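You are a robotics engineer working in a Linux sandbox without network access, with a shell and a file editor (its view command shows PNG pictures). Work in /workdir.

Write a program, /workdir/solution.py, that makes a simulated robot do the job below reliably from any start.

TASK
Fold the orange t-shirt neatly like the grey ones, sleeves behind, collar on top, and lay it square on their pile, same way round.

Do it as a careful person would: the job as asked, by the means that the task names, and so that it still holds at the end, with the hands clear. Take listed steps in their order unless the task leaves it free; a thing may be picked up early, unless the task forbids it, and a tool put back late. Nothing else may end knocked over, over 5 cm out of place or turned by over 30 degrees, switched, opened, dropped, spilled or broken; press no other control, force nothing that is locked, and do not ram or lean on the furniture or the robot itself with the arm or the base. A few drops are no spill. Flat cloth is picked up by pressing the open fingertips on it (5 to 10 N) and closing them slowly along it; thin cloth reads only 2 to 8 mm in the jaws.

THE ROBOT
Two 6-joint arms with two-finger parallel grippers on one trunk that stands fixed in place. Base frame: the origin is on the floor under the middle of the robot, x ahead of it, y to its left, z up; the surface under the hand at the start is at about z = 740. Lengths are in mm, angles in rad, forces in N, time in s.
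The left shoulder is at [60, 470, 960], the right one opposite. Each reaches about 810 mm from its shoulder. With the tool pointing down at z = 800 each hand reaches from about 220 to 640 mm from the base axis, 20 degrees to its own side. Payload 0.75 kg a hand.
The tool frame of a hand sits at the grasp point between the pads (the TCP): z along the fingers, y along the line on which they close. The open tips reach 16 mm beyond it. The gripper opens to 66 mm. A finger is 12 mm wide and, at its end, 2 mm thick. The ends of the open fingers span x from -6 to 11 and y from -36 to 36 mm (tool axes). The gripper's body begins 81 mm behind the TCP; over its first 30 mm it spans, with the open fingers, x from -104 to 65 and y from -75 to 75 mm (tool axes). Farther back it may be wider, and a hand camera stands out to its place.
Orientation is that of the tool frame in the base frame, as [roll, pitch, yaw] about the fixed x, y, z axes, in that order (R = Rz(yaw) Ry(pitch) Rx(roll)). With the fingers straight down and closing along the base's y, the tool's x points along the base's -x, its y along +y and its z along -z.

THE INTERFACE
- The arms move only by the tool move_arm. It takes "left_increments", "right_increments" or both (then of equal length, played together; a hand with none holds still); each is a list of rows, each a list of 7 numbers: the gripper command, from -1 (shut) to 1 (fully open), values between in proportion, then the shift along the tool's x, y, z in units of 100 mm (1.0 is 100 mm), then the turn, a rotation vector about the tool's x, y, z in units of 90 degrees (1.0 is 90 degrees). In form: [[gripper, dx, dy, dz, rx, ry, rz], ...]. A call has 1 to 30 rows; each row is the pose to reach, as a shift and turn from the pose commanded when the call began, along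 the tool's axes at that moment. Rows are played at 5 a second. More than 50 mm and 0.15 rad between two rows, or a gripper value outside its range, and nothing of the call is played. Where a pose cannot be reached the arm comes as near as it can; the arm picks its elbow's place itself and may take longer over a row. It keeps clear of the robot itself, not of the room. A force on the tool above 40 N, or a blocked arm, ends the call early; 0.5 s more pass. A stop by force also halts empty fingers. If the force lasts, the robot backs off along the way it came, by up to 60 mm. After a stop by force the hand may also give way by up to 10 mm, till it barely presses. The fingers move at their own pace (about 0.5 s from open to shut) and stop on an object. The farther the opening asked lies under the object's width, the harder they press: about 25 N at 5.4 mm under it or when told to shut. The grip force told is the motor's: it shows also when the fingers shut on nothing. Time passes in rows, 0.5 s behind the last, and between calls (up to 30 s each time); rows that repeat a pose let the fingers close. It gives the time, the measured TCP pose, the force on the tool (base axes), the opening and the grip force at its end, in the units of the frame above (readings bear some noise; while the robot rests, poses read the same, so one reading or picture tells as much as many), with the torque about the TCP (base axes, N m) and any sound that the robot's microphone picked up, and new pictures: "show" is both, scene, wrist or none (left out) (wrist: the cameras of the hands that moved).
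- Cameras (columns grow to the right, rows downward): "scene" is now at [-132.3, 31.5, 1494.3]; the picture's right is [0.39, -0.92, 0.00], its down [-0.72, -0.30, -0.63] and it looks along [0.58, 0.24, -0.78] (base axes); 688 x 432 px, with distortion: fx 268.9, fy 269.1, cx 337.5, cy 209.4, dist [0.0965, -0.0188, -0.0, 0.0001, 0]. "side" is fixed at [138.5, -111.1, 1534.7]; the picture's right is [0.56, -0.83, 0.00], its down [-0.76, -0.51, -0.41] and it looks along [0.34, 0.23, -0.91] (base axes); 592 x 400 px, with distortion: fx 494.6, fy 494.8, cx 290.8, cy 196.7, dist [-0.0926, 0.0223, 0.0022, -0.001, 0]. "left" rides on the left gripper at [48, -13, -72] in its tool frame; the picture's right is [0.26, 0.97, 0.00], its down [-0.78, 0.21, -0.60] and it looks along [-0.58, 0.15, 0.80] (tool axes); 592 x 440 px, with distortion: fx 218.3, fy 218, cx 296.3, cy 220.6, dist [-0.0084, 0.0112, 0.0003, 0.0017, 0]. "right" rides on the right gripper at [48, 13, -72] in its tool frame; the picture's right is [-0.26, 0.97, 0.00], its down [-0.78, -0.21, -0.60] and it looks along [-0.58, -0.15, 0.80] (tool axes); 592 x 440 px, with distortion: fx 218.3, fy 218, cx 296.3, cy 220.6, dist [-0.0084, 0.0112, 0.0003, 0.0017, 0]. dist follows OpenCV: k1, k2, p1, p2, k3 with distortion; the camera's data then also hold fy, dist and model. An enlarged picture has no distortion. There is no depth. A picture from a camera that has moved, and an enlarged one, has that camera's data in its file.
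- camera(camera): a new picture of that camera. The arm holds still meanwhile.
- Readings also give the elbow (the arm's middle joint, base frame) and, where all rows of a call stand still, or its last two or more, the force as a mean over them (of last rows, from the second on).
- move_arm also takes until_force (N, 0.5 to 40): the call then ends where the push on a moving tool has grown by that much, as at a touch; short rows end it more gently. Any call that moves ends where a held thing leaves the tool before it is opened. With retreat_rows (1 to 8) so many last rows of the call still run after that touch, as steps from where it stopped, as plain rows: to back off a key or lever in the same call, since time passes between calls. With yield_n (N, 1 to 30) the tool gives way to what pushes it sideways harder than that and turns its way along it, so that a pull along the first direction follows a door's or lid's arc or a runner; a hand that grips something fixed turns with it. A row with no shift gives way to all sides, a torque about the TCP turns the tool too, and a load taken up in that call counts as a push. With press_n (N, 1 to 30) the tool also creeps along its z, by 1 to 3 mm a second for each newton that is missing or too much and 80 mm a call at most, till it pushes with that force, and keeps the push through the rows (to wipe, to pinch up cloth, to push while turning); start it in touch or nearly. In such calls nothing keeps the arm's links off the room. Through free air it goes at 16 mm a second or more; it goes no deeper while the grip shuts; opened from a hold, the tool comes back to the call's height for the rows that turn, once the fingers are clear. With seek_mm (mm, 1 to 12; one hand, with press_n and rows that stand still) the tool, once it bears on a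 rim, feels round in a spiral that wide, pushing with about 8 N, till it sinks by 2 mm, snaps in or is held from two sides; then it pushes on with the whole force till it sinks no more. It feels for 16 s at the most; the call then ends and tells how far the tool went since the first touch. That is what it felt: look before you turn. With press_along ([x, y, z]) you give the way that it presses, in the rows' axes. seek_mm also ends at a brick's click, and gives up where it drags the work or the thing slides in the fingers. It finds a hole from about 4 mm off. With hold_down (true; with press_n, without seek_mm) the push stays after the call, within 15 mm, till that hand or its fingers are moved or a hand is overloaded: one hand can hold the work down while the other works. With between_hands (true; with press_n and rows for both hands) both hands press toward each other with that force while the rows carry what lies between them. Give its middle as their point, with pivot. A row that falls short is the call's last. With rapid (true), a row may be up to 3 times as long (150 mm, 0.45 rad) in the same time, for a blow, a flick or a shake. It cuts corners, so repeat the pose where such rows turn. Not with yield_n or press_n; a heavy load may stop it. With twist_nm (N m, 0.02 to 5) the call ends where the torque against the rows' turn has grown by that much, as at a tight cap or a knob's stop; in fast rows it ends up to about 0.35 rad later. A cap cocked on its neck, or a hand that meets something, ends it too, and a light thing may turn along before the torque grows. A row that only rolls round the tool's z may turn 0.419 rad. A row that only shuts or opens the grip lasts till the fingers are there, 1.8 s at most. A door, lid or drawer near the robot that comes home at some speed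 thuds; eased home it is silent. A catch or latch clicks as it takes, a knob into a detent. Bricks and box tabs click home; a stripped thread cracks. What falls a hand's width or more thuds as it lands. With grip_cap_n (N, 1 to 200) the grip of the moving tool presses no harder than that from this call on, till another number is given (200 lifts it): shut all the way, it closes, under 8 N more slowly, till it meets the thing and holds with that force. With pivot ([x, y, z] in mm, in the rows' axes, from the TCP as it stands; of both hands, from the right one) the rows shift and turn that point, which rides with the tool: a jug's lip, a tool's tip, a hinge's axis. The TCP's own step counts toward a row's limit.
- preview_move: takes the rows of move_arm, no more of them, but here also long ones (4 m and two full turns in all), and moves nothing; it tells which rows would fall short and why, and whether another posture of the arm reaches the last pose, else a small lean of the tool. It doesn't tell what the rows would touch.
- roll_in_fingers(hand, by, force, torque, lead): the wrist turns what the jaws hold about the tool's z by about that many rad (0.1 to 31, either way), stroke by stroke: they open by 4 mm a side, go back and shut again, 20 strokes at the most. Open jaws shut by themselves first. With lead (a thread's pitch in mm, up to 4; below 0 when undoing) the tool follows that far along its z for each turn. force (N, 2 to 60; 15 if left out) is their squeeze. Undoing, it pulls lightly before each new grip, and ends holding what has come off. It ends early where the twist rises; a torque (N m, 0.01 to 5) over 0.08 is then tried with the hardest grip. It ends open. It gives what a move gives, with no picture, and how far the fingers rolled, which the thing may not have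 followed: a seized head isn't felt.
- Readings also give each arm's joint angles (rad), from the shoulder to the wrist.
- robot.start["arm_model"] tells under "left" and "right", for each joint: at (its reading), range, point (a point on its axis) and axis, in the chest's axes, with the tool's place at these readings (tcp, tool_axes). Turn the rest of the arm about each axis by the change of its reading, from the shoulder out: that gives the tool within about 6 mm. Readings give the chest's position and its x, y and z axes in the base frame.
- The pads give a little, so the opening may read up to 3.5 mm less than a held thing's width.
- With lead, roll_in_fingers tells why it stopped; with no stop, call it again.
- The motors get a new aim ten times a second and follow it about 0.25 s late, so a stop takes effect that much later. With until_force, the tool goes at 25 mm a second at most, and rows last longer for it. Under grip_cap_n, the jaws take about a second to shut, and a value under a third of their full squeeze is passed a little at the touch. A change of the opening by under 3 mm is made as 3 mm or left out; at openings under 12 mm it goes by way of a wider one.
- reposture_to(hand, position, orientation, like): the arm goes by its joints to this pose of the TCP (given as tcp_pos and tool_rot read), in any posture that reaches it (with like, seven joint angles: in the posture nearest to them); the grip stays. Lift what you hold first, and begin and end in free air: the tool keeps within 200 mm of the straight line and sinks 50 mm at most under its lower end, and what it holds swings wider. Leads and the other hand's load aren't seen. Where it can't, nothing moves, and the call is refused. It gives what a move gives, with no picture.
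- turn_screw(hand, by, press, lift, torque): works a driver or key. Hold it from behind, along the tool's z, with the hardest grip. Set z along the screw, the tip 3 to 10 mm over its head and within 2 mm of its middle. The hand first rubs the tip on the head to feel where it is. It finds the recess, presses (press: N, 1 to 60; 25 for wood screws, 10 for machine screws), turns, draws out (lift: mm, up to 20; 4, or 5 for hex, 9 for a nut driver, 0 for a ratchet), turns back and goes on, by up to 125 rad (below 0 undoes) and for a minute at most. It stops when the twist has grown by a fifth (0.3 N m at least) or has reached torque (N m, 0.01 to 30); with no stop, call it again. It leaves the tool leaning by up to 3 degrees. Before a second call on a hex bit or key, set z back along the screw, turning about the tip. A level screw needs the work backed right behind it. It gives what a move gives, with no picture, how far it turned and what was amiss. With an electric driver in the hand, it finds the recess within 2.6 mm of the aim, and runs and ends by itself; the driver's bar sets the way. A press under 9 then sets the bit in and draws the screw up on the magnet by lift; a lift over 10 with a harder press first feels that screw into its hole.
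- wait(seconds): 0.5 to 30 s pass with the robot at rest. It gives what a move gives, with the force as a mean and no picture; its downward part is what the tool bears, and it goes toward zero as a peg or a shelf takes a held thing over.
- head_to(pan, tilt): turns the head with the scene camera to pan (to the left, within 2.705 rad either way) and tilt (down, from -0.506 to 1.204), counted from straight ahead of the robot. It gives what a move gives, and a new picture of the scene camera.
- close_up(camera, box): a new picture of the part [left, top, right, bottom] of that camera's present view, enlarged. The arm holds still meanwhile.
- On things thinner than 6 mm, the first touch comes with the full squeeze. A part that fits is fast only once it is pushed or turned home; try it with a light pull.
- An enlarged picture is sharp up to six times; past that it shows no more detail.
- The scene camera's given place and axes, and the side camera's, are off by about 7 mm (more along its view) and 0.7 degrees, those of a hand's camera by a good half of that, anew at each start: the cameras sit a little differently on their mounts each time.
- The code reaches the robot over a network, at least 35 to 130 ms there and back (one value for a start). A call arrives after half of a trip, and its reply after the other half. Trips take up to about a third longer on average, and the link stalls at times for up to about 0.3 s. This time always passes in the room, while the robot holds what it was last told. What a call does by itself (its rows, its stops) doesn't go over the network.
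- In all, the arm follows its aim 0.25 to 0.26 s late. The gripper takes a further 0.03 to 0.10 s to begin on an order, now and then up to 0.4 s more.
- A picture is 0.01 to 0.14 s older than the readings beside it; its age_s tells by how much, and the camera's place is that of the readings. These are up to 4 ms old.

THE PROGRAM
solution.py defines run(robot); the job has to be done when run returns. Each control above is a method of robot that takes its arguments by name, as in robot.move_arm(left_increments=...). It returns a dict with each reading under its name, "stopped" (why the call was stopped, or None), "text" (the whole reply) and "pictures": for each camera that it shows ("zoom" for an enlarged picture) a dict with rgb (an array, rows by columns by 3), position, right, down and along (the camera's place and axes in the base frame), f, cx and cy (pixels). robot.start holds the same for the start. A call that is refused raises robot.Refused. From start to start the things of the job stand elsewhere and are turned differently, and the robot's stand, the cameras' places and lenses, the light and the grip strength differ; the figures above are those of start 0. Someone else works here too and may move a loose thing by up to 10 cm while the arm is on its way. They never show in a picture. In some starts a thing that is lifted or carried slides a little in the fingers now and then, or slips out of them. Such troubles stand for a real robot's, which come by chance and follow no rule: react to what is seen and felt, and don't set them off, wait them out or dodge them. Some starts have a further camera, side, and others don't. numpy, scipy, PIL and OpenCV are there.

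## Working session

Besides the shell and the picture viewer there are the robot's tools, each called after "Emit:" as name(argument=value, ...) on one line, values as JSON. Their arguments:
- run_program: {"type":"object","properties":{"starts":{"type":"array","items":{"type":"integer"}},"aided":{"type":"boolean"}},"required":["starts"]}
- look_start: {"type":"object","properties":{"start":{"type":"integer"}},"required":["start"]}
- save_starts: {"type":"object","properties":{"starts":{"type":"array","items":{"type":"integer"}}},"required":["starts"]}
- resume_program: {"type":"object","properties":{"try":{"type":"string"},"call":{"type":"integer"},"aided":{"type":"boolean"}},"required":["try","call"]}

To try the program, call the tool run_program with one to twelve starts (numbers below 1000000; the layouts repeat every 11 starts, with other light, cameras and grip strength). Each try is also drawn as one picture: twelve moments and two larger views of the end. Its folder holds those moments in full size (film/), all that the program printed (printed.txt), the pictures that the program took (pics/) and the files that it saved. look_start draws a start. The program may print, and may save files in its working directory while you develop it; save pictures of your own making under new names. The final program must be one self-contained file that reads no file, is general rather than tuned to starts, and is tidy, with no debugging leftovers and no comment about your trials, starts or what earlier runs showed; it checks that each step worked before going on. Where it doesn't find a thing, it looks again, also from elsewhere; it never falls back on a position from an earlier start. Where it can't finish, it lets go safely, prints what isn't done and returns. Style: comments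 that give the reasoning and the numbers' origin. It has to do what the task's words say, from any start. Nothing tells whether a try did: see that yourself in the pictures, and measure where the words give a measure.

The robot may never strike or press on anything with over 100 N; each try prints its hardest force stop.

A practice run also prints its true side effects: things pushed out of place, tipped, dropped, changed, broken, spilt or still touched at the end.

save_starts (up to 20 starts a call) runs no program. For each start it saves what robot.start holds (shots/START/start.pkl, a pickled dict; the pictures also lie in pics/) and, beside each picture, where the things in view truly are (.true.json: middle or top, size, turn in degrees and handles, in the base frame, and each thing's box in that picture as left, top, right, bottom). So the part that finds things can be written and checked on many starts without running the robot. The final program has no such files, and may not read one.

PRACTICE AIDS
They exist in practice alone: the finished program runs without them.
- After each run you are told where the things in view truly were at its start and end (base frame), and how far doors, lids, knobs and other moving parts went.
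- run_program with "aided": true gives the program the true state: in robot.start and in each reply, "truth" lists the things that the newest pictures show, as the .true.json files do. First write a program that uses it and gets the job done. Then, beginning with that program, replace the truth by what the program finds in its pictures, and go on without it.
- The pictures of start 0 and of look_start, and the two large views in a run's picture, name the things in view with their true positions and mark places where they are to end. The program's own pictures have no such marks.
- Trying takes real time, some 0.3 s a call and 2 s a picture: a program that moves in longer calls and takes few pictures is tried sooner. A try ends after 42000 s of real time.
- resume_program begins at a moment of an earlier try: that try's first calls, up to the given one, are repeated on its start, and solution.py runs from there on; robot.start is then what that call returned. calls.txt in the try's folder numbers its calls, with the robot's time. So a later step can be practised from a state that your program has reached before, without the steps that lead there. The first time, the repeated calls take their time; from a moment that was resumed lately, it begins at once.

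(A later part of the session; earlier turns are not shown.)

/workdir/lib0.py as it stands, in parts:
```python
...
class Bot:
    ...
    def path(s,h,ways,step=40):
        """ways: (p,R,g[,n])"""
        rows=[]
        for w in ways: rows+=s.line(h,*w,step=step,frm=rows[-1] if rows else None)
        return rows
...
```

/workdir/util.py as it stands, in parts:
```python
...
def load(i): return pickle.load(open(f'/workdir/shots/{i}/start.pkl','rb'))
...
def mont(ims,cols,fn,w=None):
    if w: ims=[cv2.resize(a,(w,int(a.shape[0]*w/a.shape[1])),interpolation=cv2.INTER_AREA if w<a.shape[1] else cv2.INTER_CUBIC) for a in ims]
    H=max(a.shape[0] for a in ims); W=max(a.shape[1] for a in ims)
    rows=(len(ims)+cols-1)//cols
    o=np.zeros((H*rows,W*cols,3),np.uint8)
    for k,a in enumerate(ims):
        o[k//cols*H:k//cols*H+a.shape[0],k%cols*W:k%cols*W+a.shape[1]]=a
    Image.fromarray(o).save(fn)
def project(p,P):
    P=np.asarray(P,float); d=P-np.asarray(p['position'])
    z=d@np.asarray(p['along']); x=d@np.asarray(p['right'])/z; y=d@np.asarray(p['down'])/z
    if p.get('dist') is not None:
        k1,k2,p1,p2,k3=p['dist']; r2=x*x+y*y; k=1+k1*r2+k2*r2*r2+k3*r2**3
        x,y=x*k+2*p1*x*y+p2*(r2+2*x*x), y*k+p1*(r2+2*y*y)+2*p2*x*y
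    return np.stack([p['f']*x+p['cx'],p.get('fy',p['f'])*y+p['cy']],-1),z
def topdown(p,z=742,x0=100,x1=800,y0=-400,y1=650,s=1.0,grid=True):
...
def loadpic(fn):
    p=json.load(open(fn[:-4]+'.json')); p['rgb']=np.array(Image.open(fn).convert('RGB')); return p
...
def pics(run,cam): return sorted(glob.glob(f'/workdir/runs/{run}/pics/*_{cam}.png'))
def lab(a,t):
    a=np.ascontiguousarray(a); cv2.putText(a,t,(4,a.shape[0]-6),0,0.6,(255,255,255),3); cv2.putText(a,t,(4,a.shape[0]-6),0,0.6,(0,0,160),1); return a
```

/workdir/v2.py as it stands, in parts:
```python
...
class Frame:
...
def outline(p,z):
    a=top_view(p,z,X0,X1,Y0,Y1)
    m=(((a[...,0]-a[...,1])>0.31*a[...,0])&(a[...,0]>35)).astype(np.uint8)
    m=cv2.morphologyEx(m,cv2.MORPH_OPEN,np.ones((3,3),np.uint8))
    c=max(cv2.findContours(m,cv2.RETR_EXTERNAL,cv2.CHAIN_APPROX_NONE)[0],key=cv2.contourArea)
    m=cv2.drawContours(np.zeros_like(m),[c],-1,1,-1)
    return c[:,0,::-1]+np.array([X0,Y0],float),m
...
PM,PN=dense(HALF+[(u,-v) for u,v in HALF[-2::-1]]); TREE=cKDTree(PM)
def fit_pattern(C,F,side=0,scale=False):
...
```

Emit:
run_program(starts=[10,21,32,43,54,65,76,4,9,1,2,0], aided=true)

```text
start 10: the program ran to its end; ended at 245 s after 171 calls; force stops 3, the hardest at 55 N; side effects: tee pile was pushed out of place; picture: runs/008_start10/film.png
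truly, at the start (base frame, mm): orange t-shirt middle [440.0, -12.0, 742.0], its own corners (two of the hem, then the upper outer ends) [[205.0, -174.0, 742.0], [212.0, 159.0, 742.0], [560.0, 238.0, 743.0], [550.0, -267.0, 743.0]], the middle of its top edge [643.0, -16.0, 742.0], 100% lying open; folded grey t-shirt middle [335.0, 375.0, 771.0], turned -89.0 degrees; folded grey t-shirt middle [345.0, 379.0, 750.0], turned -91.0 degrees
truly, at the end (base frame, mm): orange t-shirt middle [582.0, 180.0, 754.0], its own corners (two of the hem, then the upper outer ends) [[636.0, 281.0, 742.0], [630.0, 66.0, 753.0], [616.0, 186.0, 744.0], [637.0, 239.0, 751.0]], the middle of its top edge [706.0, 172.0, 742.0], 36% lying open; folded grey t-shirt middle [425.0, 319.0, 771.0], turned -82.0 degrees; folded grey t-shirt middle [425.0, 331.0, 750.0], turned -85.0 degrees

start 21: the program ran to its end; ended at 178 s after 110 calls; force stops 0; side effects: none; picture: runs/008_start21/film.png
truly, at the start (base frame, mm): orange t-shirt middle [440.0, -12.0, 742.0], its own corners (two of the hem, then the upper outer ends) [[205.0, -174.0, 742.0], [212.0, 159.0, 742.0], [560.0, 238.0, 743.0], [550.0, -267.0, 743.0]], the middle of its top edge [643.0, -16.0, 742.0], 100% lying open; folded grey t-shirt middle [335.0, 375.0, 771.0], turned -89.0 degrees; folded grey t-shirt middle [345.0, 379.0, 750.0], turned -91.0 degrees
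truly, at the end (base frame, mm): orange t-shirt middle [345.0, 340.0, 783.0], its own corners (two of the hem, then the upper outer ends) [[420.0, 440.0, 783.0], [410.0, 261.0, 748.0], [393.0, 344.0, 788.0], [413.0, 395.0, 791.0]], the middle of its top edge [462.0, 359.0, 773.0], 34% lying open; folded grey t-shirt middle [347.0, 409.0, 750.0], turned -89.0 degrees; folded grey t-shirt middle [338.0, 382.0, 771.0], turned -89.0 degrees

start 32: the program ran to its end; ended at 221 s after 150 calls; force stops 0; side effects: none; picture: runs/008_start32/film.png
truly, at the start (base frame, mm): orange t-shirt middle [440.0, -12.0, 742.0], its own corners (two of the hem, then the upper outer ends) [[205.0, -174.0, 742.0], [212.0, 159.0, 742.0], [560.0, 238.0, 743.0], [550.0, -267.0, 743.0]], the middle of its top edge [643.0, -16.0, 742.0], 100% lying open; folded grey t-shirt middle [335.0, 375.0, 771.0], turned -89.0 degrees; folded grey t-shirt middle [345.0, 379.0, 750.0], turned -91.0 degrees
truly, at the end (base frame, mm): orange t-shirt middle [366.0, 414.0, 786.0], its own corners (two of the hem, then the upper outer ends) [[462.0, 502.0, 748.0], [451.0, 365.0, 768.0], [398.0, 469.0, 786.0], [387.0, 384.0, 798.0]], the middle of its top edge [469.0, 390.0, 750.0], 25% lying open; folded grey t-shirt middle [291.0, 364.0, 771.0], turned -82.0 degrees; folded grey t-shirt middle [326.0, 377.0, 750.0], turned -88.0 degrees

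start 43: the program ran to its end; ended at 79 s after 60 calls; force stops 0; side effects: none; picture: runs/008_start43/film.png
truly, at the start (base frame, mm): orange t-shirt middle [440.0, -12.0, 742.0], its own corners (two of the hem, then the upper outer ends) [[206.0, -174.0, 742.0], [212.0, 159.0, 742.0], [560.0, 238.0, 743.0], [550.0, -266.0, 743.0]], the middle of its top edge [643.0, -16.0, 742.0], 100% lying open; folded grey t-shirt middle [335.0, 375.0, 771.0], turned -89.0 degrees; folded grey t-shirt middle [345.0, 379.0, 750.0], turned -91.0 degrees
truly, at the end (base frame, mm): orange t-shirt middle [510.0, 17.0, 742.0], its own corners (two of the hem, then the upper outer ends) [[278.0, -146.0, 742.0], [284.0, 180.0, 745.0], [621.0, 260.0, 741.0], [620.0, -236.0, 742.0]], the middle of its top edge [712.0, 16.0, 742.0], 100% lying open; folded grey t-shirt middle [335.0, 375.0, 771.0], turned -89.0 degrees; folded grey t-shirt middle [345.0, 379.0, 750.0], turned -91.0 degrees

start 54: the program ran to its end; ended at 165 s after 115 calls; force stops 0; side effects: none; picture: runs/008_start54/film.png
truly, at the start (base frame, mm): orange t-shirt middle [440.0, -12.0, 742.0], its own corners (two of the hem, then the upper outer ends) [[205.0, -174.0, 742.0], [212.0, 159.0, 742.0], [560.0, 238.0, 743.0], [550.0, -267.0, 743.0]], the middle of its top edge [643.0, -16.0, 742.0], 100% lying open; folded grey t-shirt middle [335.0, 375.0, 771.0], turned -89.0 degrees; folded grey t-shirt middle [345.0, 379.0, 750.0], turned -91.0 degrees
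truly, at the end (base frame, mm): orange t-shirt middle [340.0, 298.0, 779.0], its own corners (two of the hem, then the upper outer ends) [[406.0, 441.0, 788.0], [376.0, 203.0, 742.0], [367.0, 287.0, 785.0], [399.0, 284.0, 776.0]], the middle of its top edge [463.0, 282.0, 761.0], 35% lying open; folded grey t-shirt middle [335.0, 378.0, 771.0], turned -88.0 degrees; folded grey t-shirt middle [345.0, 381.0, 750.0], turned -91.0 degrees

start 65: the program ran to its end; ended at 210 s after 141 calls; force stops 0; side effects: none; picture: runs/008_start65/film.png
truly, at the start (base frame, mm): orange t-shirt middle [440.0, -12.0, 742.0], its own corners (two of the hem, then the upper outer ends) [[206.0, -174.0, 742.0], [212.0, 159.0, 742.0], [560.0, 238.0, 743.0], [550.0, -266.0, 743.0]], the middle of its top edge [643.0, -16.0, 742.0], 100% lying open; folded grey t-shirt middle [335.0, 375.0, 771.0], turned -89.0 degrees; folded grey t-shirt middle [345.0, 379.0, 750.0], turned -91.0 degrees
truly, at the end (base frame, mm): orange t-shirt middle [340.0, 450.0, 781.0], its own corners (two of the hem, then the upper outer ends) [[386.0, 513.0, 726.0], [459.0, 406.0, 788.0], [392.0, 480.0, 776.0], [397.0, 431.0, 791.0]], the middle of its top edge [435.0, 478.0, 757.0], 25% lying open; folded grey t-shirt middle [335.0, 375.0, 771.0], turned -89.0 degrees; folded grey t-shirt middle [345.0, 379.0, 750.0], turned -91.0 degrees

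start 76: the program ran to its end; ended at 204 s after 144 calls; force stops 3, the hardest at 55 N; side effects: tee pile was pushed out of place; picture: runs/008_start76/film.png
truly, at the start (base frame, mm): orange t-shirt middle [440.0, -12.0, 742.0], its own corners (two of the hem, then the upper outer ends) [[205.0, -174.0, 742.0], [212.0, 159.0, 742.0], [560.0, 238.0, 743.0], [550.0, -267.0, 743.0]], the middle of its top edge [643.0, -16.0, 742.0], 100% lying open; folded grey t-shirt middle [335.0, 375.0, 771.0], turned -89.0 degrees; folded grey t-shirt middle [345.0, 379.0, 750.0], turned -91.0 degrees
truly, at the end (base frame, mm): orange t-shirt middle [581.0, 174.0, 753.0], its own corners (two of the hem, then the upper outer ends) [[646.0, 296.0, 742.0], [648.0, 114.0, 745.0], [622.0, 184.0, 748.0], [642.0, 207.0, 741.0]], the middle of its top edge [695.0, 145.0, 742.0], 34% lying open; folded grey t-shirt middle [428.0, 304.0, 771.0], turned -79.0 degrees; folded grey t-shirt middle [438.0, 316.0, 750.0], turned -84.0 degrees

start 4: the program ran to its end; ended at 64 s after 50 calls; force stops 0; side effects: none; picture: runs/008_start4/film.png
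truly, at the start (base frame, mm): orange t-shirt middle [418.0, 38.0, 742.0], its own corners (two of the hem, then the upper outer ends) [[190.0, -133.0, 742.0], [183.0, 200.0, 742.0], [528.0, 293.0, 743.0], [538.0, -212.0, 743.0]], the middle of its top edge [621.0, 42.0, 742.0], 100% lying open; folded grey t-shirt middle [373.0, 429.0, 771.0], turned -87.0 degrees; folded grey t-shirt middle [384.0, 435.0, 750.0], turned -90.0 degrees
truly, at the end (base frame, mm): orange t-shirt middle [508.0, 34.0, 743.0], its own corners (two of the hem, then the upper outer ends) [[297.0, -126.0, 742.0], [278.0, 190.0, 742.0], [626.0, 283.0, 742.0], [579.0, -206.0, 741.0]], the middle of its top edge [706.0, 28.0, 742.0], 100% lying open

start 9: the program ran to its end; ended at 143 s after 107 calls; force stops 0; side effects: none; picture: runs/008_start9/film.png
truly, at the start (base frame, mm): orange t-shirt middle [486.0, 80.0, 742.0], its own corners (two of the hem, then the upper outer ends) [[262.0, -96.0, 742.0], [248.0, 236.0, 742.0], [590.0, 337.0, 743.0], [612.0, -167.0, 743.0]], the middle of its top edge [689.0, 89.0, 742.0], 100% lying open; folded grey t-shirt middle [361.0, 460.0, 771.0], turned -86.0 degrees; folded grey t-shirt middle [374.0, 466.0, 750.0], turned -89.0 degrees
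truly, at the end (base frame, mm): orange t-shirt middle [582.0, 27.0, 752.0], its own corners (two of the hem, then the upper outer ends) [[692.0, -15.0, 745.0], [675.0, 100.0, 757.0], [610.0, -5.0, 756.0], [583.0, 67.0, 759.0]], the middle of its top edge [696.0, -1.0, 742.0], 29% lying open; folded grey t-shirt middle [361.0, 460.0, 771.0], turned -86.0 degrees; folded grey t-shirt middle [374.0, 466.0, 750.0], turned -89.0 degrees

start 1: the program ran to its end; ended at 65 s after 49 calls; force stops 0; side effects: none; picture: runs/008_start1/film.png
truly, at the start (base frame, mm): orange t-shirt middle [436.0, 63.0, 742.0], its own corners (two of the hem, then the upper outer ends) [[223.0, -126.0, 742.0], [189.0, 205.0, 742.0], [525.0, 325.0, 743.0], [576.0, -177.0, 743.0]], the middle of its top edge [638.0, 83.0, 742.0], 100% lying open; folded grey t-shirt middle [364.0, 461.0, 771.0], turned -87.0 degrees; folded grey t-shirt middle [375.0, 467.0, 750.0], turned -90.0 degrees
truly, at the end (base frame, mm): orange t-shirt middle [503.0, 10.0, 742.0], its own corners (two of the hem, then the upper outer ends) [[283.0, -131.0, 746.0], [274.0, 177.0, 742.0], [619.0, 260.0, 742.0], [614.0, -237.0, 741.0]], the middle of its top edge [702.0, 7.0, 742.0], 100% lying open

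start 2: the program ran to its end; ended at 94 s after 74 calls; force stops 0; side effects: none; picture: runs/008_start2/film.png
truly, at the start (base frame, mm): orange t-shirt middle [445.0, -39.0, 742.0], its own corners (two of the hem, then the upper outer ends) [[223.0, -219.0, 742.0], [205.0, 114.0, 742.0], [546.0, 219.0, 743.0], [574.0, -285.0, 743.0]], the middle of its top edge [648.0, -28.0, 742.0], 100% lying open; folded grey t-shirt middle [362.0, 358.0, 771.0], turned -88.0 degrees; folded grey t-shirt middle [373.0, 363.0, 750.0], turned -90.0 degrees
truly, at the end (base frame, mm): orange t-shirt middle [519.0, -27.0, 745.0], its own corners (two of the hem, then the upper outer ends) [[301.0, -139.0, 742.0], [308.0, 17.0, 756.0], [632.0, -20.0, 766.0], [643.0, -232.0, 742.0]], the middle of its top edge [717.0, 15.0, 742.0], 73% lying open

start 0: the program ran to its end; ended at 200 s after 129 calls; force stops 0; side effects: none; picture: runs/008_start0/film.png
truly, at the start (base frame, mm): orange t-shirt middle [443.0, 36.0, 742.0], its own corners (two of the hem, then the upper outer ends) [[205.0, -121.0, 742.0], [218.0, 211.0, 742.0], [568.0, 283.0, 743.0], [548.0, -221.0, 743.0]], the middle of its top edge [646.0, 28.0, 742.0], 100% lying open; folded grey t-shirt middle [369.0, 414.0, 771.0], turned -87.0 degrees; folded grey t-shirt middle [380.0, 419.0, 750.0], turned -90.0 degrees
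truly, at the end (base frame, mm): orange t-shirt middle [607.0, 227.0, 757.0], its own corners (two of the hem, then the upper outer ends) [[627.0, 236.0, 745.0], [665.0, 171.0, 742.0], [635.0, 272.0, 760.0], [662.0, 199.0, 758.0]], the middle of its top edge [659.0, 214.0, 742.0], 23% lying open; folded grey t-shirt middle [368.0, 414.0, 771.0], turned -87.0 degrees; folded grey t-shirt middle [379.0, 419.0, 750.0], turned -90.0 degrees
```

```bash
cd /workdir; cat > m2.py <<'E'
"""all zooms of some runs, as top views"""
import sys
from util import *
run=sys.argv[1]; box=[int(a) for a in sys.argv[3].split(',')]; first=int(sys.argv[4]); cols=int(sys.argv[5])
ims=[]
for r in sys.argv[2].split(','):
    L=pics(f'{run}_start{r}','zoom')
    L=L[first:]
    n=int(sys.argv[6]) if len(sys.argv)>6 else cols
    L=L[:n]
    s=1560/cols/(box[3]-box[2])
    row=[lab(topdown(loadpic(f),z=750,x0=box[0],x1=box[1],y0=box[2],y1=box[3],s=s,grid=False),r+':'+f[-12:-9]) for f in L]
    ims+=row+[row[0]*0]*(-len(row)%cols)
mont(ims,cols,'tmp/a.png')
E
python3 m2.py 008 21,32,54,65,0 200,760,-170,560 2 8 16; for r in 10 21 32 43 54 65 76 4 9 1 2 0; do echo "$r: $(grep -E 'MISSED|RESYNC|STRETCH|OUT OF' runs/008_start$r/log.txt | cut -c1-28 | tr '\n' ';')"; done
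```

```text
10: MISSED ['left'];STRETCH rel left 603.8882272;MISSED ['right'];STRETCH rel left 605.9908917;RESYNC left t: 199.6;MISSED ['left'];RESYNC left t: 215.7;MISSED ['left'];RESYNC left t: 232.4;MISSED ['left'];
21: 
32: STRETCH slide right 607.1347;STRETCH up right 607.4885704;RESYNC left t: 115.0;RESYNC right t: 115.0;STRETCH above left 610.26175;RESYNC left t: 129.0;STRETCH level left 604.38803;
43: MISSED ['left'];STRETCH rel left 604.4230289;MISSED ['right'];STRETCH rel left 605.4421444;MISSED ['right'];STRETCH rel left 605.7373160;
54: RESYNC right t: 62.2;RESYNC left t: 62.2;RESYNC left t: 84.0;RESYNC right t: 84.0;
65: STRETCH up right 603.3949790;STRETCH hop right 610.159357;STRETCH press right 609.6357;STRETCH trim right 609.78254;STRETCH trim right 609.97031;STRETCH trim right 610.19899;STRETCH trim right 610.46854;STRETCH close right 609.0840;RESYNC left t: 72.5;RESYNC right t: 72.5;RESYNC left t: 134.8;RESYNC right t: 134.8;RESYNC left t: 206.5;
76: MISSED ['left'];RESYNC left t: 158.7;MISSED ['left'];RESYNC left t: 174.4;MISSED ['left'];RESYNC left t: 190.4;MISSED ['left'];
4: MISSED ['right'];MISSED ['left', 'right'];STRETCH rel right 604.887564;MISSED ['left', 'right'];STRETCH rel right 607.004510;
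9: MISSED ['right'];MISSED ['right'];MISSED ['right'];
1: MISSED ['right'];STRETCH rel right 603.733569;MISSED ['right'];STRETCH rel right 606.368081;MISSED ['right'];STRETCH rel right 606.341687;
2: STRETCH hop left 607.6677558;STRETCH press left 606.90334;STRETCH trim left 607.001802;STRETCH trim left 607.122842;STRETCH trim left 607.277688;STRETCH trim left 607.456950;STRETCH close left 610.07023;STRETCH lift left 605.019669;MISSED ['right'];STRETCH rel left 607.3760779;MISSED ['left'];STRETCH rel right 603.826576;MISSED ['right'];
0: RESYNC left t: 107.9;RESYNC right t: 107.9;MISSED ['left'];MISSED ['left'];MISSED ['left'];
```

View /workdir/tmp/a.png

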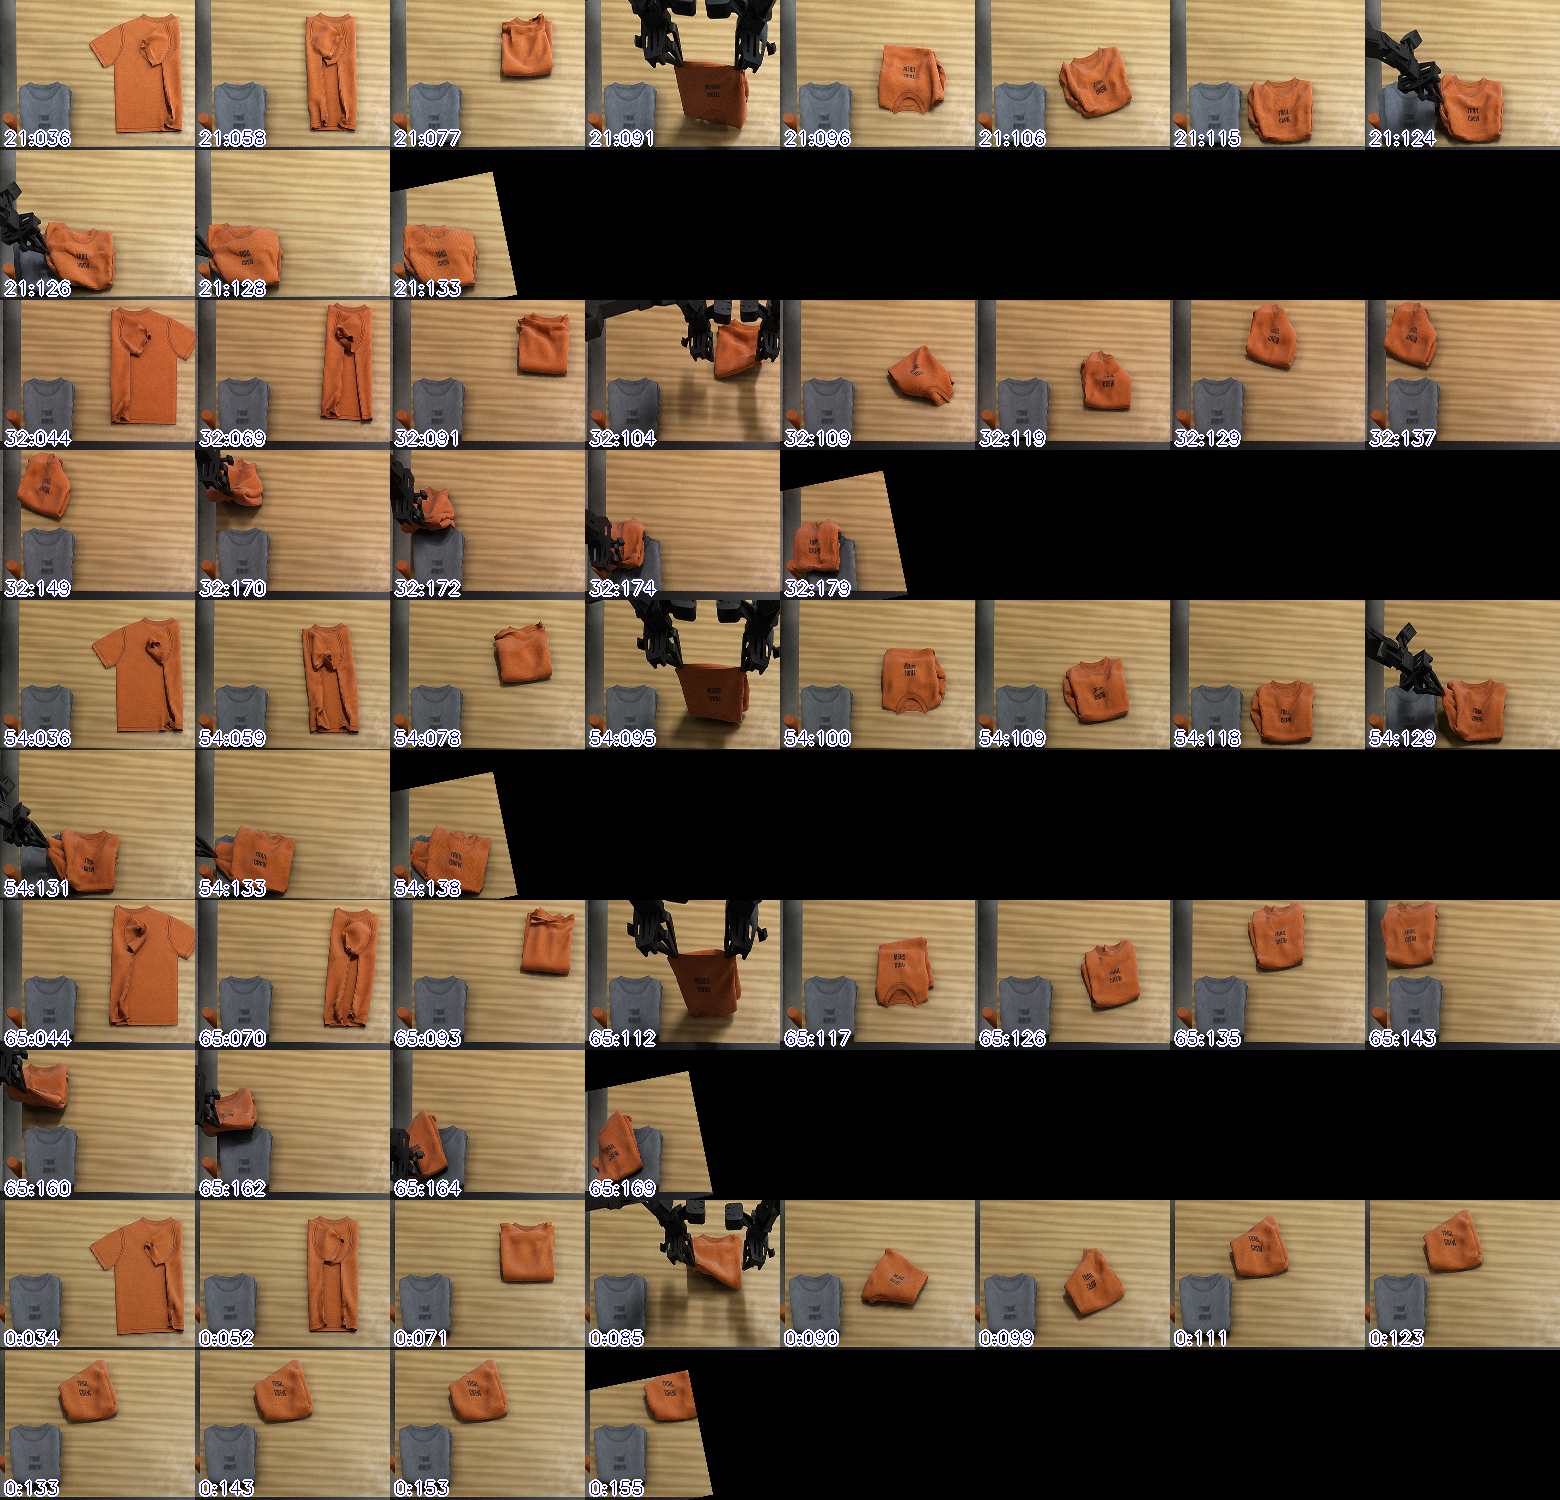

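```bash
cd /workdir; grep -v TRUTH runs/008_start1/log.txt | sed -n '2,62p' | cut -c1-140; echo; grep -h -B3 -A1 RESYNC runs/008_start54/log.txt | cut -c1-170 | head -14;  grep -h -B2 RESYNC runs/008_start0/log.txt | cut -c1-170 | head -5; grep -h -B3 RESYNC runs/008_start76/log.txt | cut -c1-260 | head -5
```

```text
park     t=4.0 l p=[330.  520.1 999.8] e=[ 0.   0.1 -0.2] er=0.8 F=[5.7 0.8 1.4] w=65.9 ff=0.1
park     t=4.0 r p=[ 329.1 -438.9  996.1] e=[-0.9  1.1 -3.9] er=0.9 F=[4.4 0.  1.3] w=65.9 ff=0.0
shirt F(196,35,6.2) 0.996027382842386 0.8359621451104101
above    t=7.8 l p=[496.9 209.3 762.1] e=[2.6 1.1 1.6] er=0.9 F=[ 0.7 -1.1  2.3] w=65.9 ff=0.1
above    t=7.8 r p=[524.3 -70.9 766.2] e=[-0.3 -0.8  4.3] er=0.3 F=[-4.8 -3.7  2.2] w=65.9 ff=0.0
level    t=8.9 l p=[494.7 209.5 756.6] e=[0.4 1.3 0.1] er=0.4 F=[-0.9  1.2  1.2] w=65.9 ff=0.0
level    t=8.9 r p=[526.4 -69.9 761.1] e=[1.8 0.2 3.2] er=0.5 F=[-3.4 -2.8  1.9] w=65.9 ff=0.1
press    t=10.5 l p=[495.3 208.7 743. ] e=[1.  0.4 4.5] er=0.4 F=[-6.   3.6  9. ] w=65.9 ff=0.0
press    t=10.5 r p=[527.8 -68.5 749. ] e=[3.2 1.6 9. ] er=0.8 F=[-5.5 -5.   8.2] w=65.9 ff=0.0
trim     t=11.7 l p=[495.6 208.6 743.1] e=[1.3 0.3 2.5] er=0.4 F=[-4.6  2.9  6.3] w=65.9 ff=0.0
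   err left [-1.3 -0.3 -0. ]
   offset [6. 3. 0.] 0.983 24404 [31. 58.]
   err right [ 2.7  1.3 -0. ]
scene shift [3.  1.5 0. ] {'left': array([0., 0., 0.]), 'right': array([6., 3., 0.])}
slide    t=14.4 l p=[596.1 169.9 743.2] e=[ 0.4 -2.1  2.6] er=0.1 F=[-11.    5.6   3.4] w=65.9 ff=0.1
slide    t=14.4 r p=[592.9 -96.2 748.8] e=[-2.5 11.9  8.8] er=1.1 F=[-9.9 -4.2  6.6] w=65.9 ff=0.2
up       t=15.9 l p=[556.8 191.4 823.4] e=[ -4.   -0.1 -17.2] er=1.8 F=[10.  -6.2 -1.3] w=65.9 ff=0.0
up       t=15.9 r p=[ 563.1 -134.   824.3] e=[  0.8  -3.5 -15.6] er=1.2 F=[ 9.6  6.8 -1.8] w=65.9 ff=0.0
park     t=18.6 l p=[333.2 518.2 999.8] e=[ 3.2 -1.8 -0.2] er=0.5 F=[5.1 0.3 1.5] w=65.9 ff=0.1
park     t=18.6 r p=[ 332.  -440.   996.2] e=[ 2.   0.  -3.8] er=1.0 F=[4.9 0.5 1.6] w=65.9 ff=0.1
shirt F(276,44,-1.8) 0.876875
above    t=23.1 l p=[ 279.1 -114.   758.4] e=[ 3.6  3.  -2.5] er=0.8 F=[ 1.4 -2.   2.3] w=44.1 ff=0.0
above    t=23.1 r p=[ 610.2 -219.7  764.3] e=[ 1.5 -1.1  4.3] er=0.3 F=[1.8 1.  2.4] w=41.0 ff=0.1
   offset [ 8. -5.  0.] 0.998 11697 [36. 69.]
   offset [ 8. -1.  0.] 0.996 11564 [32. 65.]
level    t=24.1 l p=[ 282.4 -118.8  751.8] e=[-1.1  3.3 -5.1] er=0.9 F=[-4.3 11.4  1.2] w=44.1 ff=0.0
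level    t=24.1 r p=[ 612.5 -218.5  752.7] e=[-4.2  1.2 -3.3] er=0.4 F=[-12.4  -5.3   2.2] w=41.0 ff=0.0
press    t=25.7 l p=[ 284.2 -122.2  742.9] e=[ 0.7 -0.2  3.9] er=0.4 F=[-3.6 10.3  9.3] w=44.1 ff=0.5
press    t=25.7 r p=[ 616.1 -216.8  744.6] e=[-0.6  2.8  6.6] er=0.3 F=[-10.6  -4.4  10.6] w=40.9 ff=0.0
trim     t=26.9 r p=[ 616.3 -216.7  744.6] e=[-0.4  2.9  4.7] er=0.3 F=[-9.7 -4.1  9.5] w=40.9 ff=0.1
   offset [ 9. -7.  0.] 1.0 10670 [35. 70.]
   err left [ 0.2 -1.6 -0. ]
   offset [ 8. -1.  0.] 0.995 10429 [32. 64.]
   err right [ 0.4 -2.9 -0. ]
close    t=29.2 l p=[ 293.9 -115.4  742.7] e=[-5.3 -5.8  0.8] er=0.8 F=[-0.6  0.8  8. ] w=2.1 ff=4.7
close    t=29.2 r p=[ 615.1 -208.4  743.3] e=[ 4.  -6.4  0.4] er=0.6 F=[2.1 0.  5.3] w=0.0 ff=24.1
MISSED ['right']
STRETCH rel right 603.7335694586079
rel      t=31.6 l p=[279.5 -99.6 896.5] e=[ -0.6   5.1 -25.6] er=2.4 F=[ 0.8 -1.4 -2.9] w=22.0 ff=0.0
rel      t=31.6 r p=[ 604.8 -217.2  916.7] e=[-1.8 -1.3 -7.6] er=0.9 F=[-4.  -2.5  0.8] w=22.0 ff=0.1
park     t=35.0 l p=[326.1 522.6 994.7] e=[-3.9  2.6 -5.3] er=0.7 F=[-4.2  0.1 -2. ] w=65.9 ff=0.1
park     t=35.0 r p=[ 329.7 -440.3  997.4] e=[-0.3 -0.3 -2.6] er=0.1 F=[5.2 0.9 1.8] w=65.9 ff=0.0
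shirt F(272,30,-0.6) 0.9189873417721519
above    t=40.1 l p=[ 276.7 -130.8  756.9] e=[ 2.1  0.1 -4.5] er=0.8 F=[-0.2  0.5  2.3] w=44.1 ff=0.1
above    t=40.1 r p=[ 609.5 -226.1  763.4] e=[-0.2 -0.5  3.5] er=0.5 F=[0.2 0.2 1.8] w=40.1 ff=0.2
   offset [ 8. -5.  0.] 0.999 11420 [35. 70.]
   offset [ 9. -2.  0.] 0.993 11256 [32. 65.]
level    t=41.1 l p=[ 283.8 -132.5  752.4] e=[ 1.2  3.4 -5. ] er=0.7 F=[-4.1 12.4  2.5] w=44.1 ff=0.0
level    t=41.1 r p=[ 616.6 -228.6  751.1] e=[-2.1 -1.  -4.8] er=0.4 F=[-11.9  -5.9   1.4] w=40.1 ff=0.1
press    t=42.8 l p=[ 285.4 -137.1  743.9] e=[ 2.9 -1.3  4.4] er=0.5 F=[-0.9  2.4  5.9] w=44.1 ff=0.0
press    t=42.8 r p=[ 620.6 -226.8  744.4] e=[1.8 0.9 6.5] er=0.6 F=[-8.6 -3.8  9.8] w=39.9 ff=0.0
   offset [ 6. -7.  0.] 0.998 10371 [35. 70.]
   err left [-4.9 -0.7 -0. ]
   offset [ 9. -2.  0.] 0.998 9924 [31. 64.]
   err right [-1.8 -0.9 -0. ]
close    t=45.0 l p=[ 295.3 -127.8  743.7] e=[-2.7 -4.6  1.2] er=1.0 F=[ 1.3 -8.2  5. ] w=1.5 ff=30.7
close    t=45.0 r p=[ 618.5 -217.4  743.1] e=[ 5.6 -7.3  2.2] er=0.8 F=[12.7  3.7  7.6] w=0.0 ff=23.5
MISSED ['right']
STRETCH rel right 606.3680817964153
rel      t=47.4 l p=[ 278.7 -107.9  894.7] e=[  3.    7.  -26.7] er=2.2 F=[ 0.8 -1.  -3.5] w=22.0 ff=0.1
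rel      t=47.4 r p=[ 610.  -223.   894.4] e=[  0.3   0.9 -28.1] er=1.1 F=[-1.6 -1.3  0.3] w=22.4 ff=0.0

arc      t=60.0 l p=[633.3   3.5 759.4] e=[ 1.4  2.5 -1.6] er=0.7 F=[-8.6  7.1  5. ] w=1.4 ff=32.8
rel      t=62.2 r p=[322.2  47.4 751.6] e=[   4.6   31.3 -157.1] er=1.0 F=[ 4.   7.1 -3.8] w=22.1 ff=0.1
rel      t=62.2 l p=[634.5  -3.8 758.6] e=[  43.   -23.9 -139.4] er=0.6 F=[-10.2   8.6   3.5] w=22.4 ff=0.1
RESYNC right t: 62.2
left_tcp_pos: [627.0, 3.6, 770.9]
--
left_width: 22.4
left_finger_force: 0.1
left_j
RESYNC left t: 62.2
left_tcp_pos: [627.0, 3.6, 770.9]
--
arc      t=82.5 r p=[661.5 -25.6 771.9] e=[0.6 0.1 4.9] er=0.4 F=[-7.7 -7.2  3.4] w=3.1 ff=12.4
rel      t=84.0 l p=[667.4 139.7 767.4] e=[  30.7  -14.6 -151.9] er=0.6 F=[-12.3   6.9   1.2] w=21.6 ff=0.0
hang     t=107.9 l p=[455.5 130.3 821.5] e=[ 129.5  -20.4 -155.4] er=0.8 F=[ 0.9 -0.2  0.2] w=4.2 ff=24.4 st=stopped in row 5 (right hand): the held thing left the tool; 
hang     t=107.9 r p=[448.7 -29.4 815.4] e=[ 127.1  -24.3 -161.5] er=1.2 F=[-2.5 -2.2 -0.5] w=0.0 ff=20.2 st=stopped in row 5 (right hand): the held thing left the tool; 
RESYNC left t: 107.9
--
left_finger_force: 24.4
   offset [11. 15.  0.] 1.0 8829 [33. 64.]
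level    t=157.7 l p=[447.7 293.5 778. ] e=[ -8.  -13.    3.9] er=0.6 F=[-9.9 -1.7 12.2] w=59.0 ff=0.3
press    t=158.7 l p=[449.8 293.1 778.4] e=[ -6.  -13.4  33.5] er=0.7 F=[-3.2  0.8 10.4] w=59.4 ff=1.9 st=stopped in row 3 (left hand): the force on the tool passed its limit at 49 N (the readings are from after the stop); the commanded pose is now the measure
RESYNC left t: 158.7
--
```

```bash
cd /workdir; python3 - <<'E'
from util import *
ims=[]
for r,c in ((1,'right'),(43,'right'),(4,'right'),(9,'right')):
    L=pics(f'008_start{r}',c)
    L=L[3:9] if r!=9 else L[-6:]
    for f in L: ims.append(lab(loadpic(f)['rgb'][130:370,150:450].copy(),f'{r} {f[-14:-4]}'))
    ims+=[ims[0]*0]*(-len(ims)%6)
mont(ims,6,'tmp/a.png',w=260)
E
```

```text
(no output)
```

View /workdir/tmp/a.png

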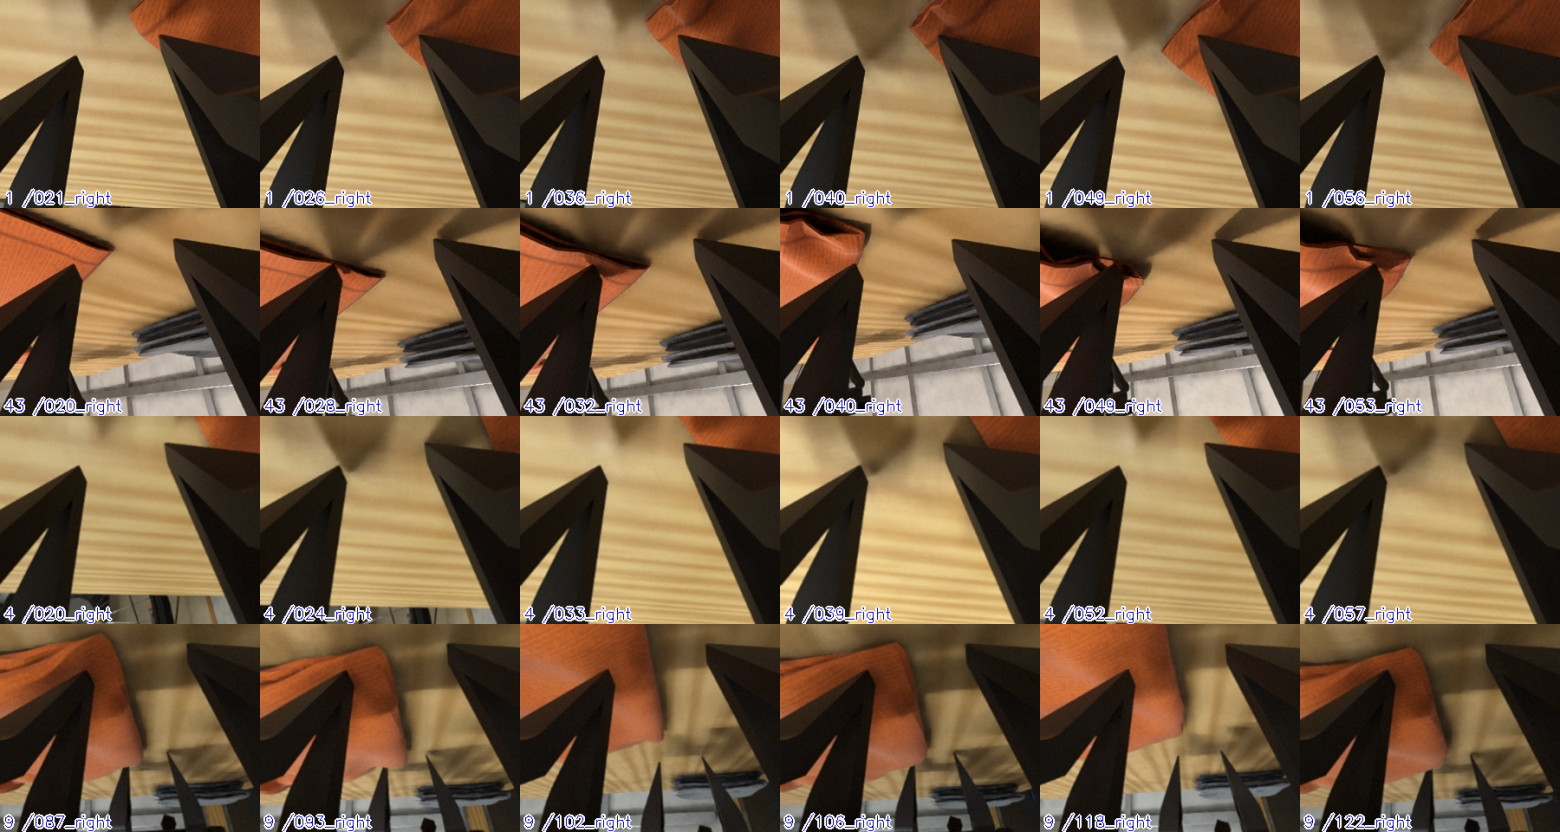

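```bash
cd /workdir; python3 - <<'E'
import os,sys
from util import *
os.chdir('tmp'); sys.path.insert(0,'/workdir')
import v2; from v2 import *
ims=[]
for k in (0,2,3):
  for r in (21,54,65,10,76):
    L=pics(f'008_start{r}','zoom')
    n=[i for i,l in enumerate([l for l in open(f'../runs/008_start{r}/log.txt') if l.startswith(('TRUTH','hang'))]) if l.startswith('hang')][0]
    p=loadpic(L[n-1+k]); C,_=outline(p,750); x,y=C.mean(0)
    ims.append(lab(topdown(p,z=750,x0=x-150,x1=x+150,y0=y-150,y1=y+150,s=1.0,grid=False),f'{r} {L[n-1+k][-12:-9]}'))
for r in (4,1):
    p=loadpic(pics(f'008_start{r}','zoom')[1]); C,_=outline(p,744)
    F,k,q=fit_pattern(C,Frame(C[:,0].max()-451,(C[:,1].min()+C[:,1].max())/2,0),scale=True)
    a=topdown(p,z=744,x0=450,x1=750,y0=-300,y1=300,grid=False)
    for x,y in C:
        if 450<x<750 and abs(y)<299: a[int(750-x),int(300-y)]=(255,255,255)
    for u,v in PM[::3]:
        x,y,_=F(u*k,v*k)
        if 450<x<750 and abs(y)<299: a[int(750-x),int(300-y)]=(0,0,255)
    ims+=[a[:,:300],a[:,300:]]
mont(ims,5,'a.png')
E
```

```text
(no output)
```

View /workdir/tmp/a.png

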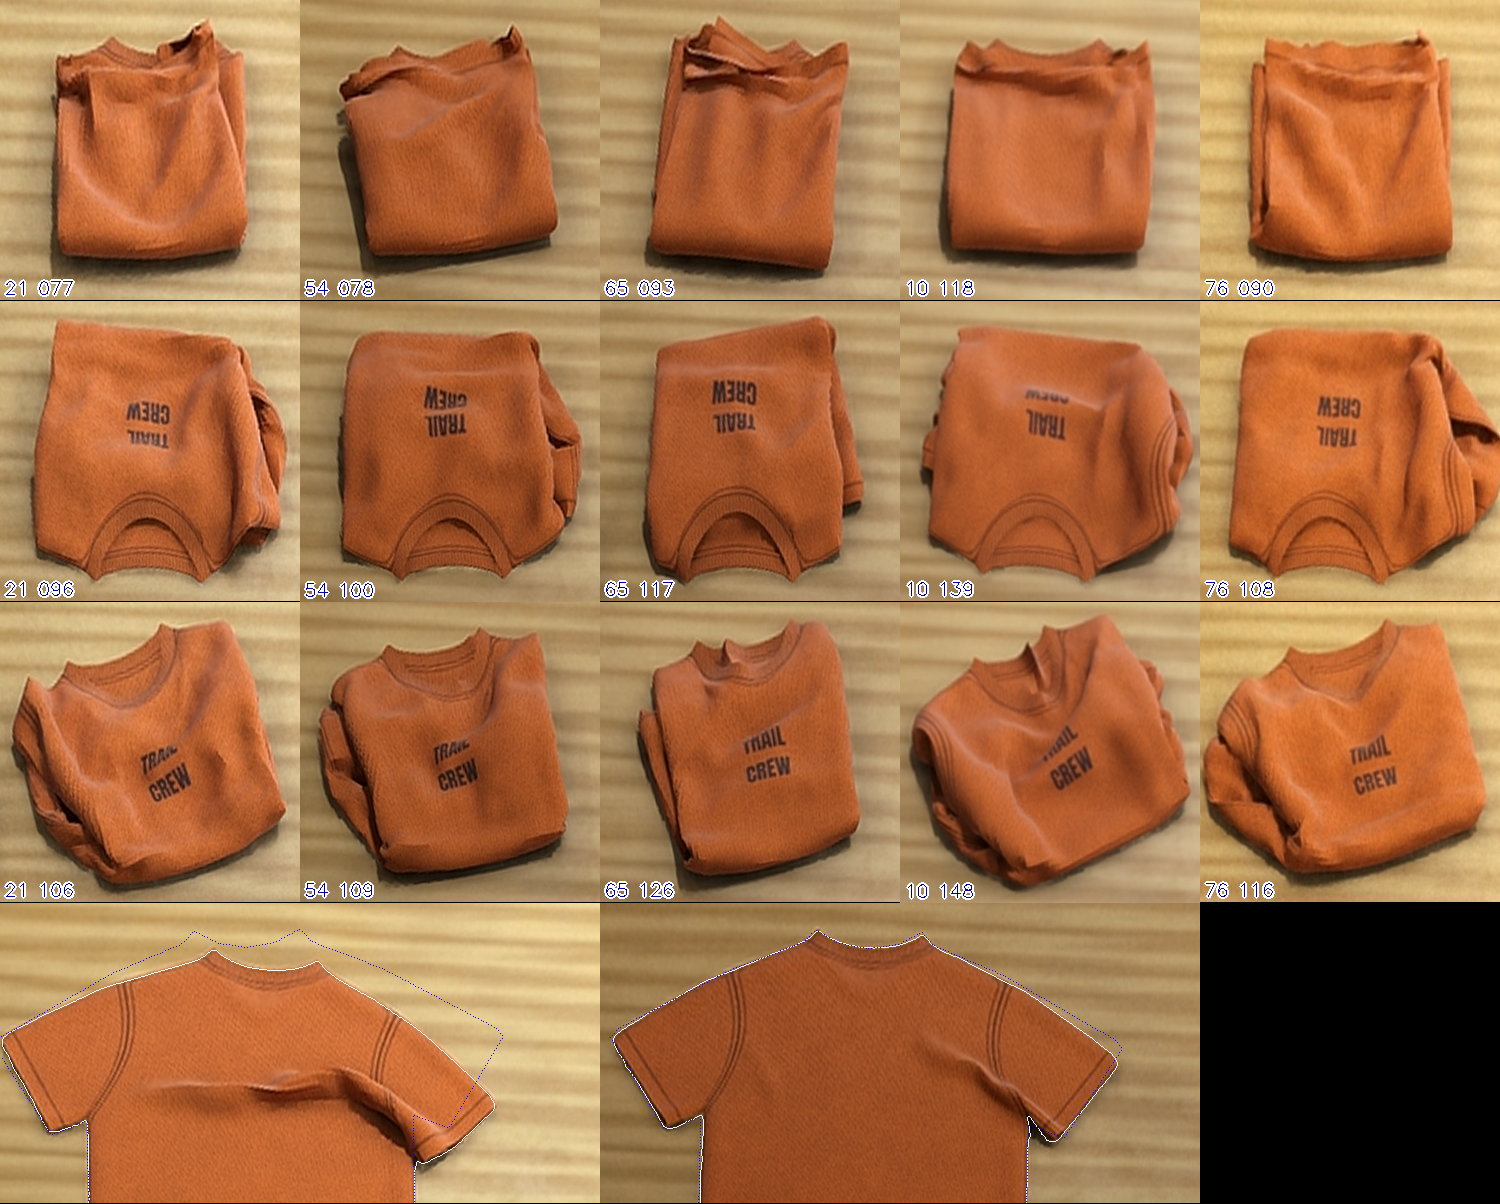

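```bash
cd /workdir; python3 - <<'E'
from util import *
from scipy.spatial.transform import Rotation as Rot
np.set_printoptions(precision=1,suppress=True,linewidth=200)
ims=[]
for i in (0,1,2,4,9,10,21,43,54,65,76,5):
    s=load(i); 
    for h in ('left','right'):
        p=s['pictures'][h]; R=Rot.from_euler('xyz',s[h+'_tool_rot']); t=np.array(s[h+'_tcp_pos'])
        loc=R.inv().apply(np.array(p['position'])-t)
        pts=[t+R.apply([x,y,16]) for y in(-33,33) for x in(-6,11)]
        uv,_=project(p,pts)
        a=cv2.resize(p['rgb'][150:230,190:420],None,fx=1.6,fy=1.6,interpolation=cv2.INTER_CUBIC)
        for u,v in uv: cv2.circle(a,(int((u-190+.5)*1.6),int((v-150+.5)*1.6)),2,(0,255,0),-1)
        ims.append(lab(a,f'{i}{h[0]} {loc} {p["f"]}'))
mont(ims,4,'tmp/a.png')
E
grep -v TRUTH runs/008_start43/log.txt | grep -E "offset|err|close|MISS|shirt" | cut -c1-130 | head -40
```

```text
shirt F(204,-7,-1.4) 0.9843278731819162 0.7988721804511278
   offset [ 0. -5.  0.] 0.988 27569 [31. 58.]
   offset [  0. -13.   0.] 0.982 23695 [31. 58.]
   err left [ -1.5 -11.7  -0. ]
   err right [-1.6  0.4 -0. ]
shirt F(277,-10,0.8) 0.9767002518891688
   offset [  3. -13.   0.] 0.999 11892 [32. 56.]
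   offset [7. 5. 0.] 0.996 10655 [34. 63.]
   offset [14. -7.  0.] 0.998 10528 [31. 56.]
   err right [9.6 3.9 0. ]
   offset [7. 5. 0.] 0.995 8630 [33. 62.]
   err left [-1.4  0.8 -0. ]
   offset [17. -5.  0.] 0.998 9936 [30. 56.]
   err2 right [3.3 1.2 0. ]
close    t=35.5 r p=[303.  136.8 736.8] e=[-4.4  8.3  4.1] er=1.4 F=[0.9 5.2 5.2] w=1.9 ff=23.1
close    t=35.5 l p=[621.9 242.2 743.1] e=[6.6 8.6 2.4] er=0.7 F=[ 5.1 -0.4  7.3] w=0.0 ff=18.0
MISSED ['left']
shirt F(274,4,-0.8) 0.935202492211838
   offset [  3. -14.   0.] 1.0 12048 [31. 56.]
   offset [7. 5. 0.] 0.995 10134 [33. 62.]
   offset [12. -7.  0.] 0.998 9718 [30. 56.]
   err right [6.4 6.1 0. ]
   offset [7. 5. 0.] 0.996 8376 [33. 62.]
   err left [-1.7  0.  -0. ]
   offset [ 9. -7.  0.] 0.999 10054 [30. 56.]
   err2 right [-4.   0.2  0. ]
close    t=58.4 r p=[302.7 150.7 736.6] e=[-1.9  7.   3.9] er=1.2 F=[0.  2.7 4.7] w=0.0 ff=17.8
close    t=58.4 l p=[623.3 245.9 743.4] e=[5.1 7.  2.7] er=0.8 F=[-2.5  1.9  6.2] w=1.5 ff=23.1
MISSED ['right']
shirt F(273,9,-1.2) 0.9552238805970149
   offset [  4. -14.   0.] 0.999 11907 [30. 56.]
   offset [7. 4. 0.] 0.995 10519 [34. 62.]
   offset [11. -9.  0.] 0.997 9453 [30. 56.]
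   err right [4.4 4.2 0. ]
   offset [7. 4. 0.] 0.998 8489 [33. 62.]
   err left [-0.6 -0.8 -0. ]
close    t=76.0 r p=[297.1 149.3 736.8] e=[-2.7  6.7  1.7] er=1.0 F=[1.5 7.6 2.3] w=0.0 ff=18.1
close    t=76.0 l p=[623.6 247.9 743.3] e=[4.4 7.1 2.6] er=0.8 F=[-9.5  4.4  6.1] w=1.9 ff=23.3
MISSED ['right']
```

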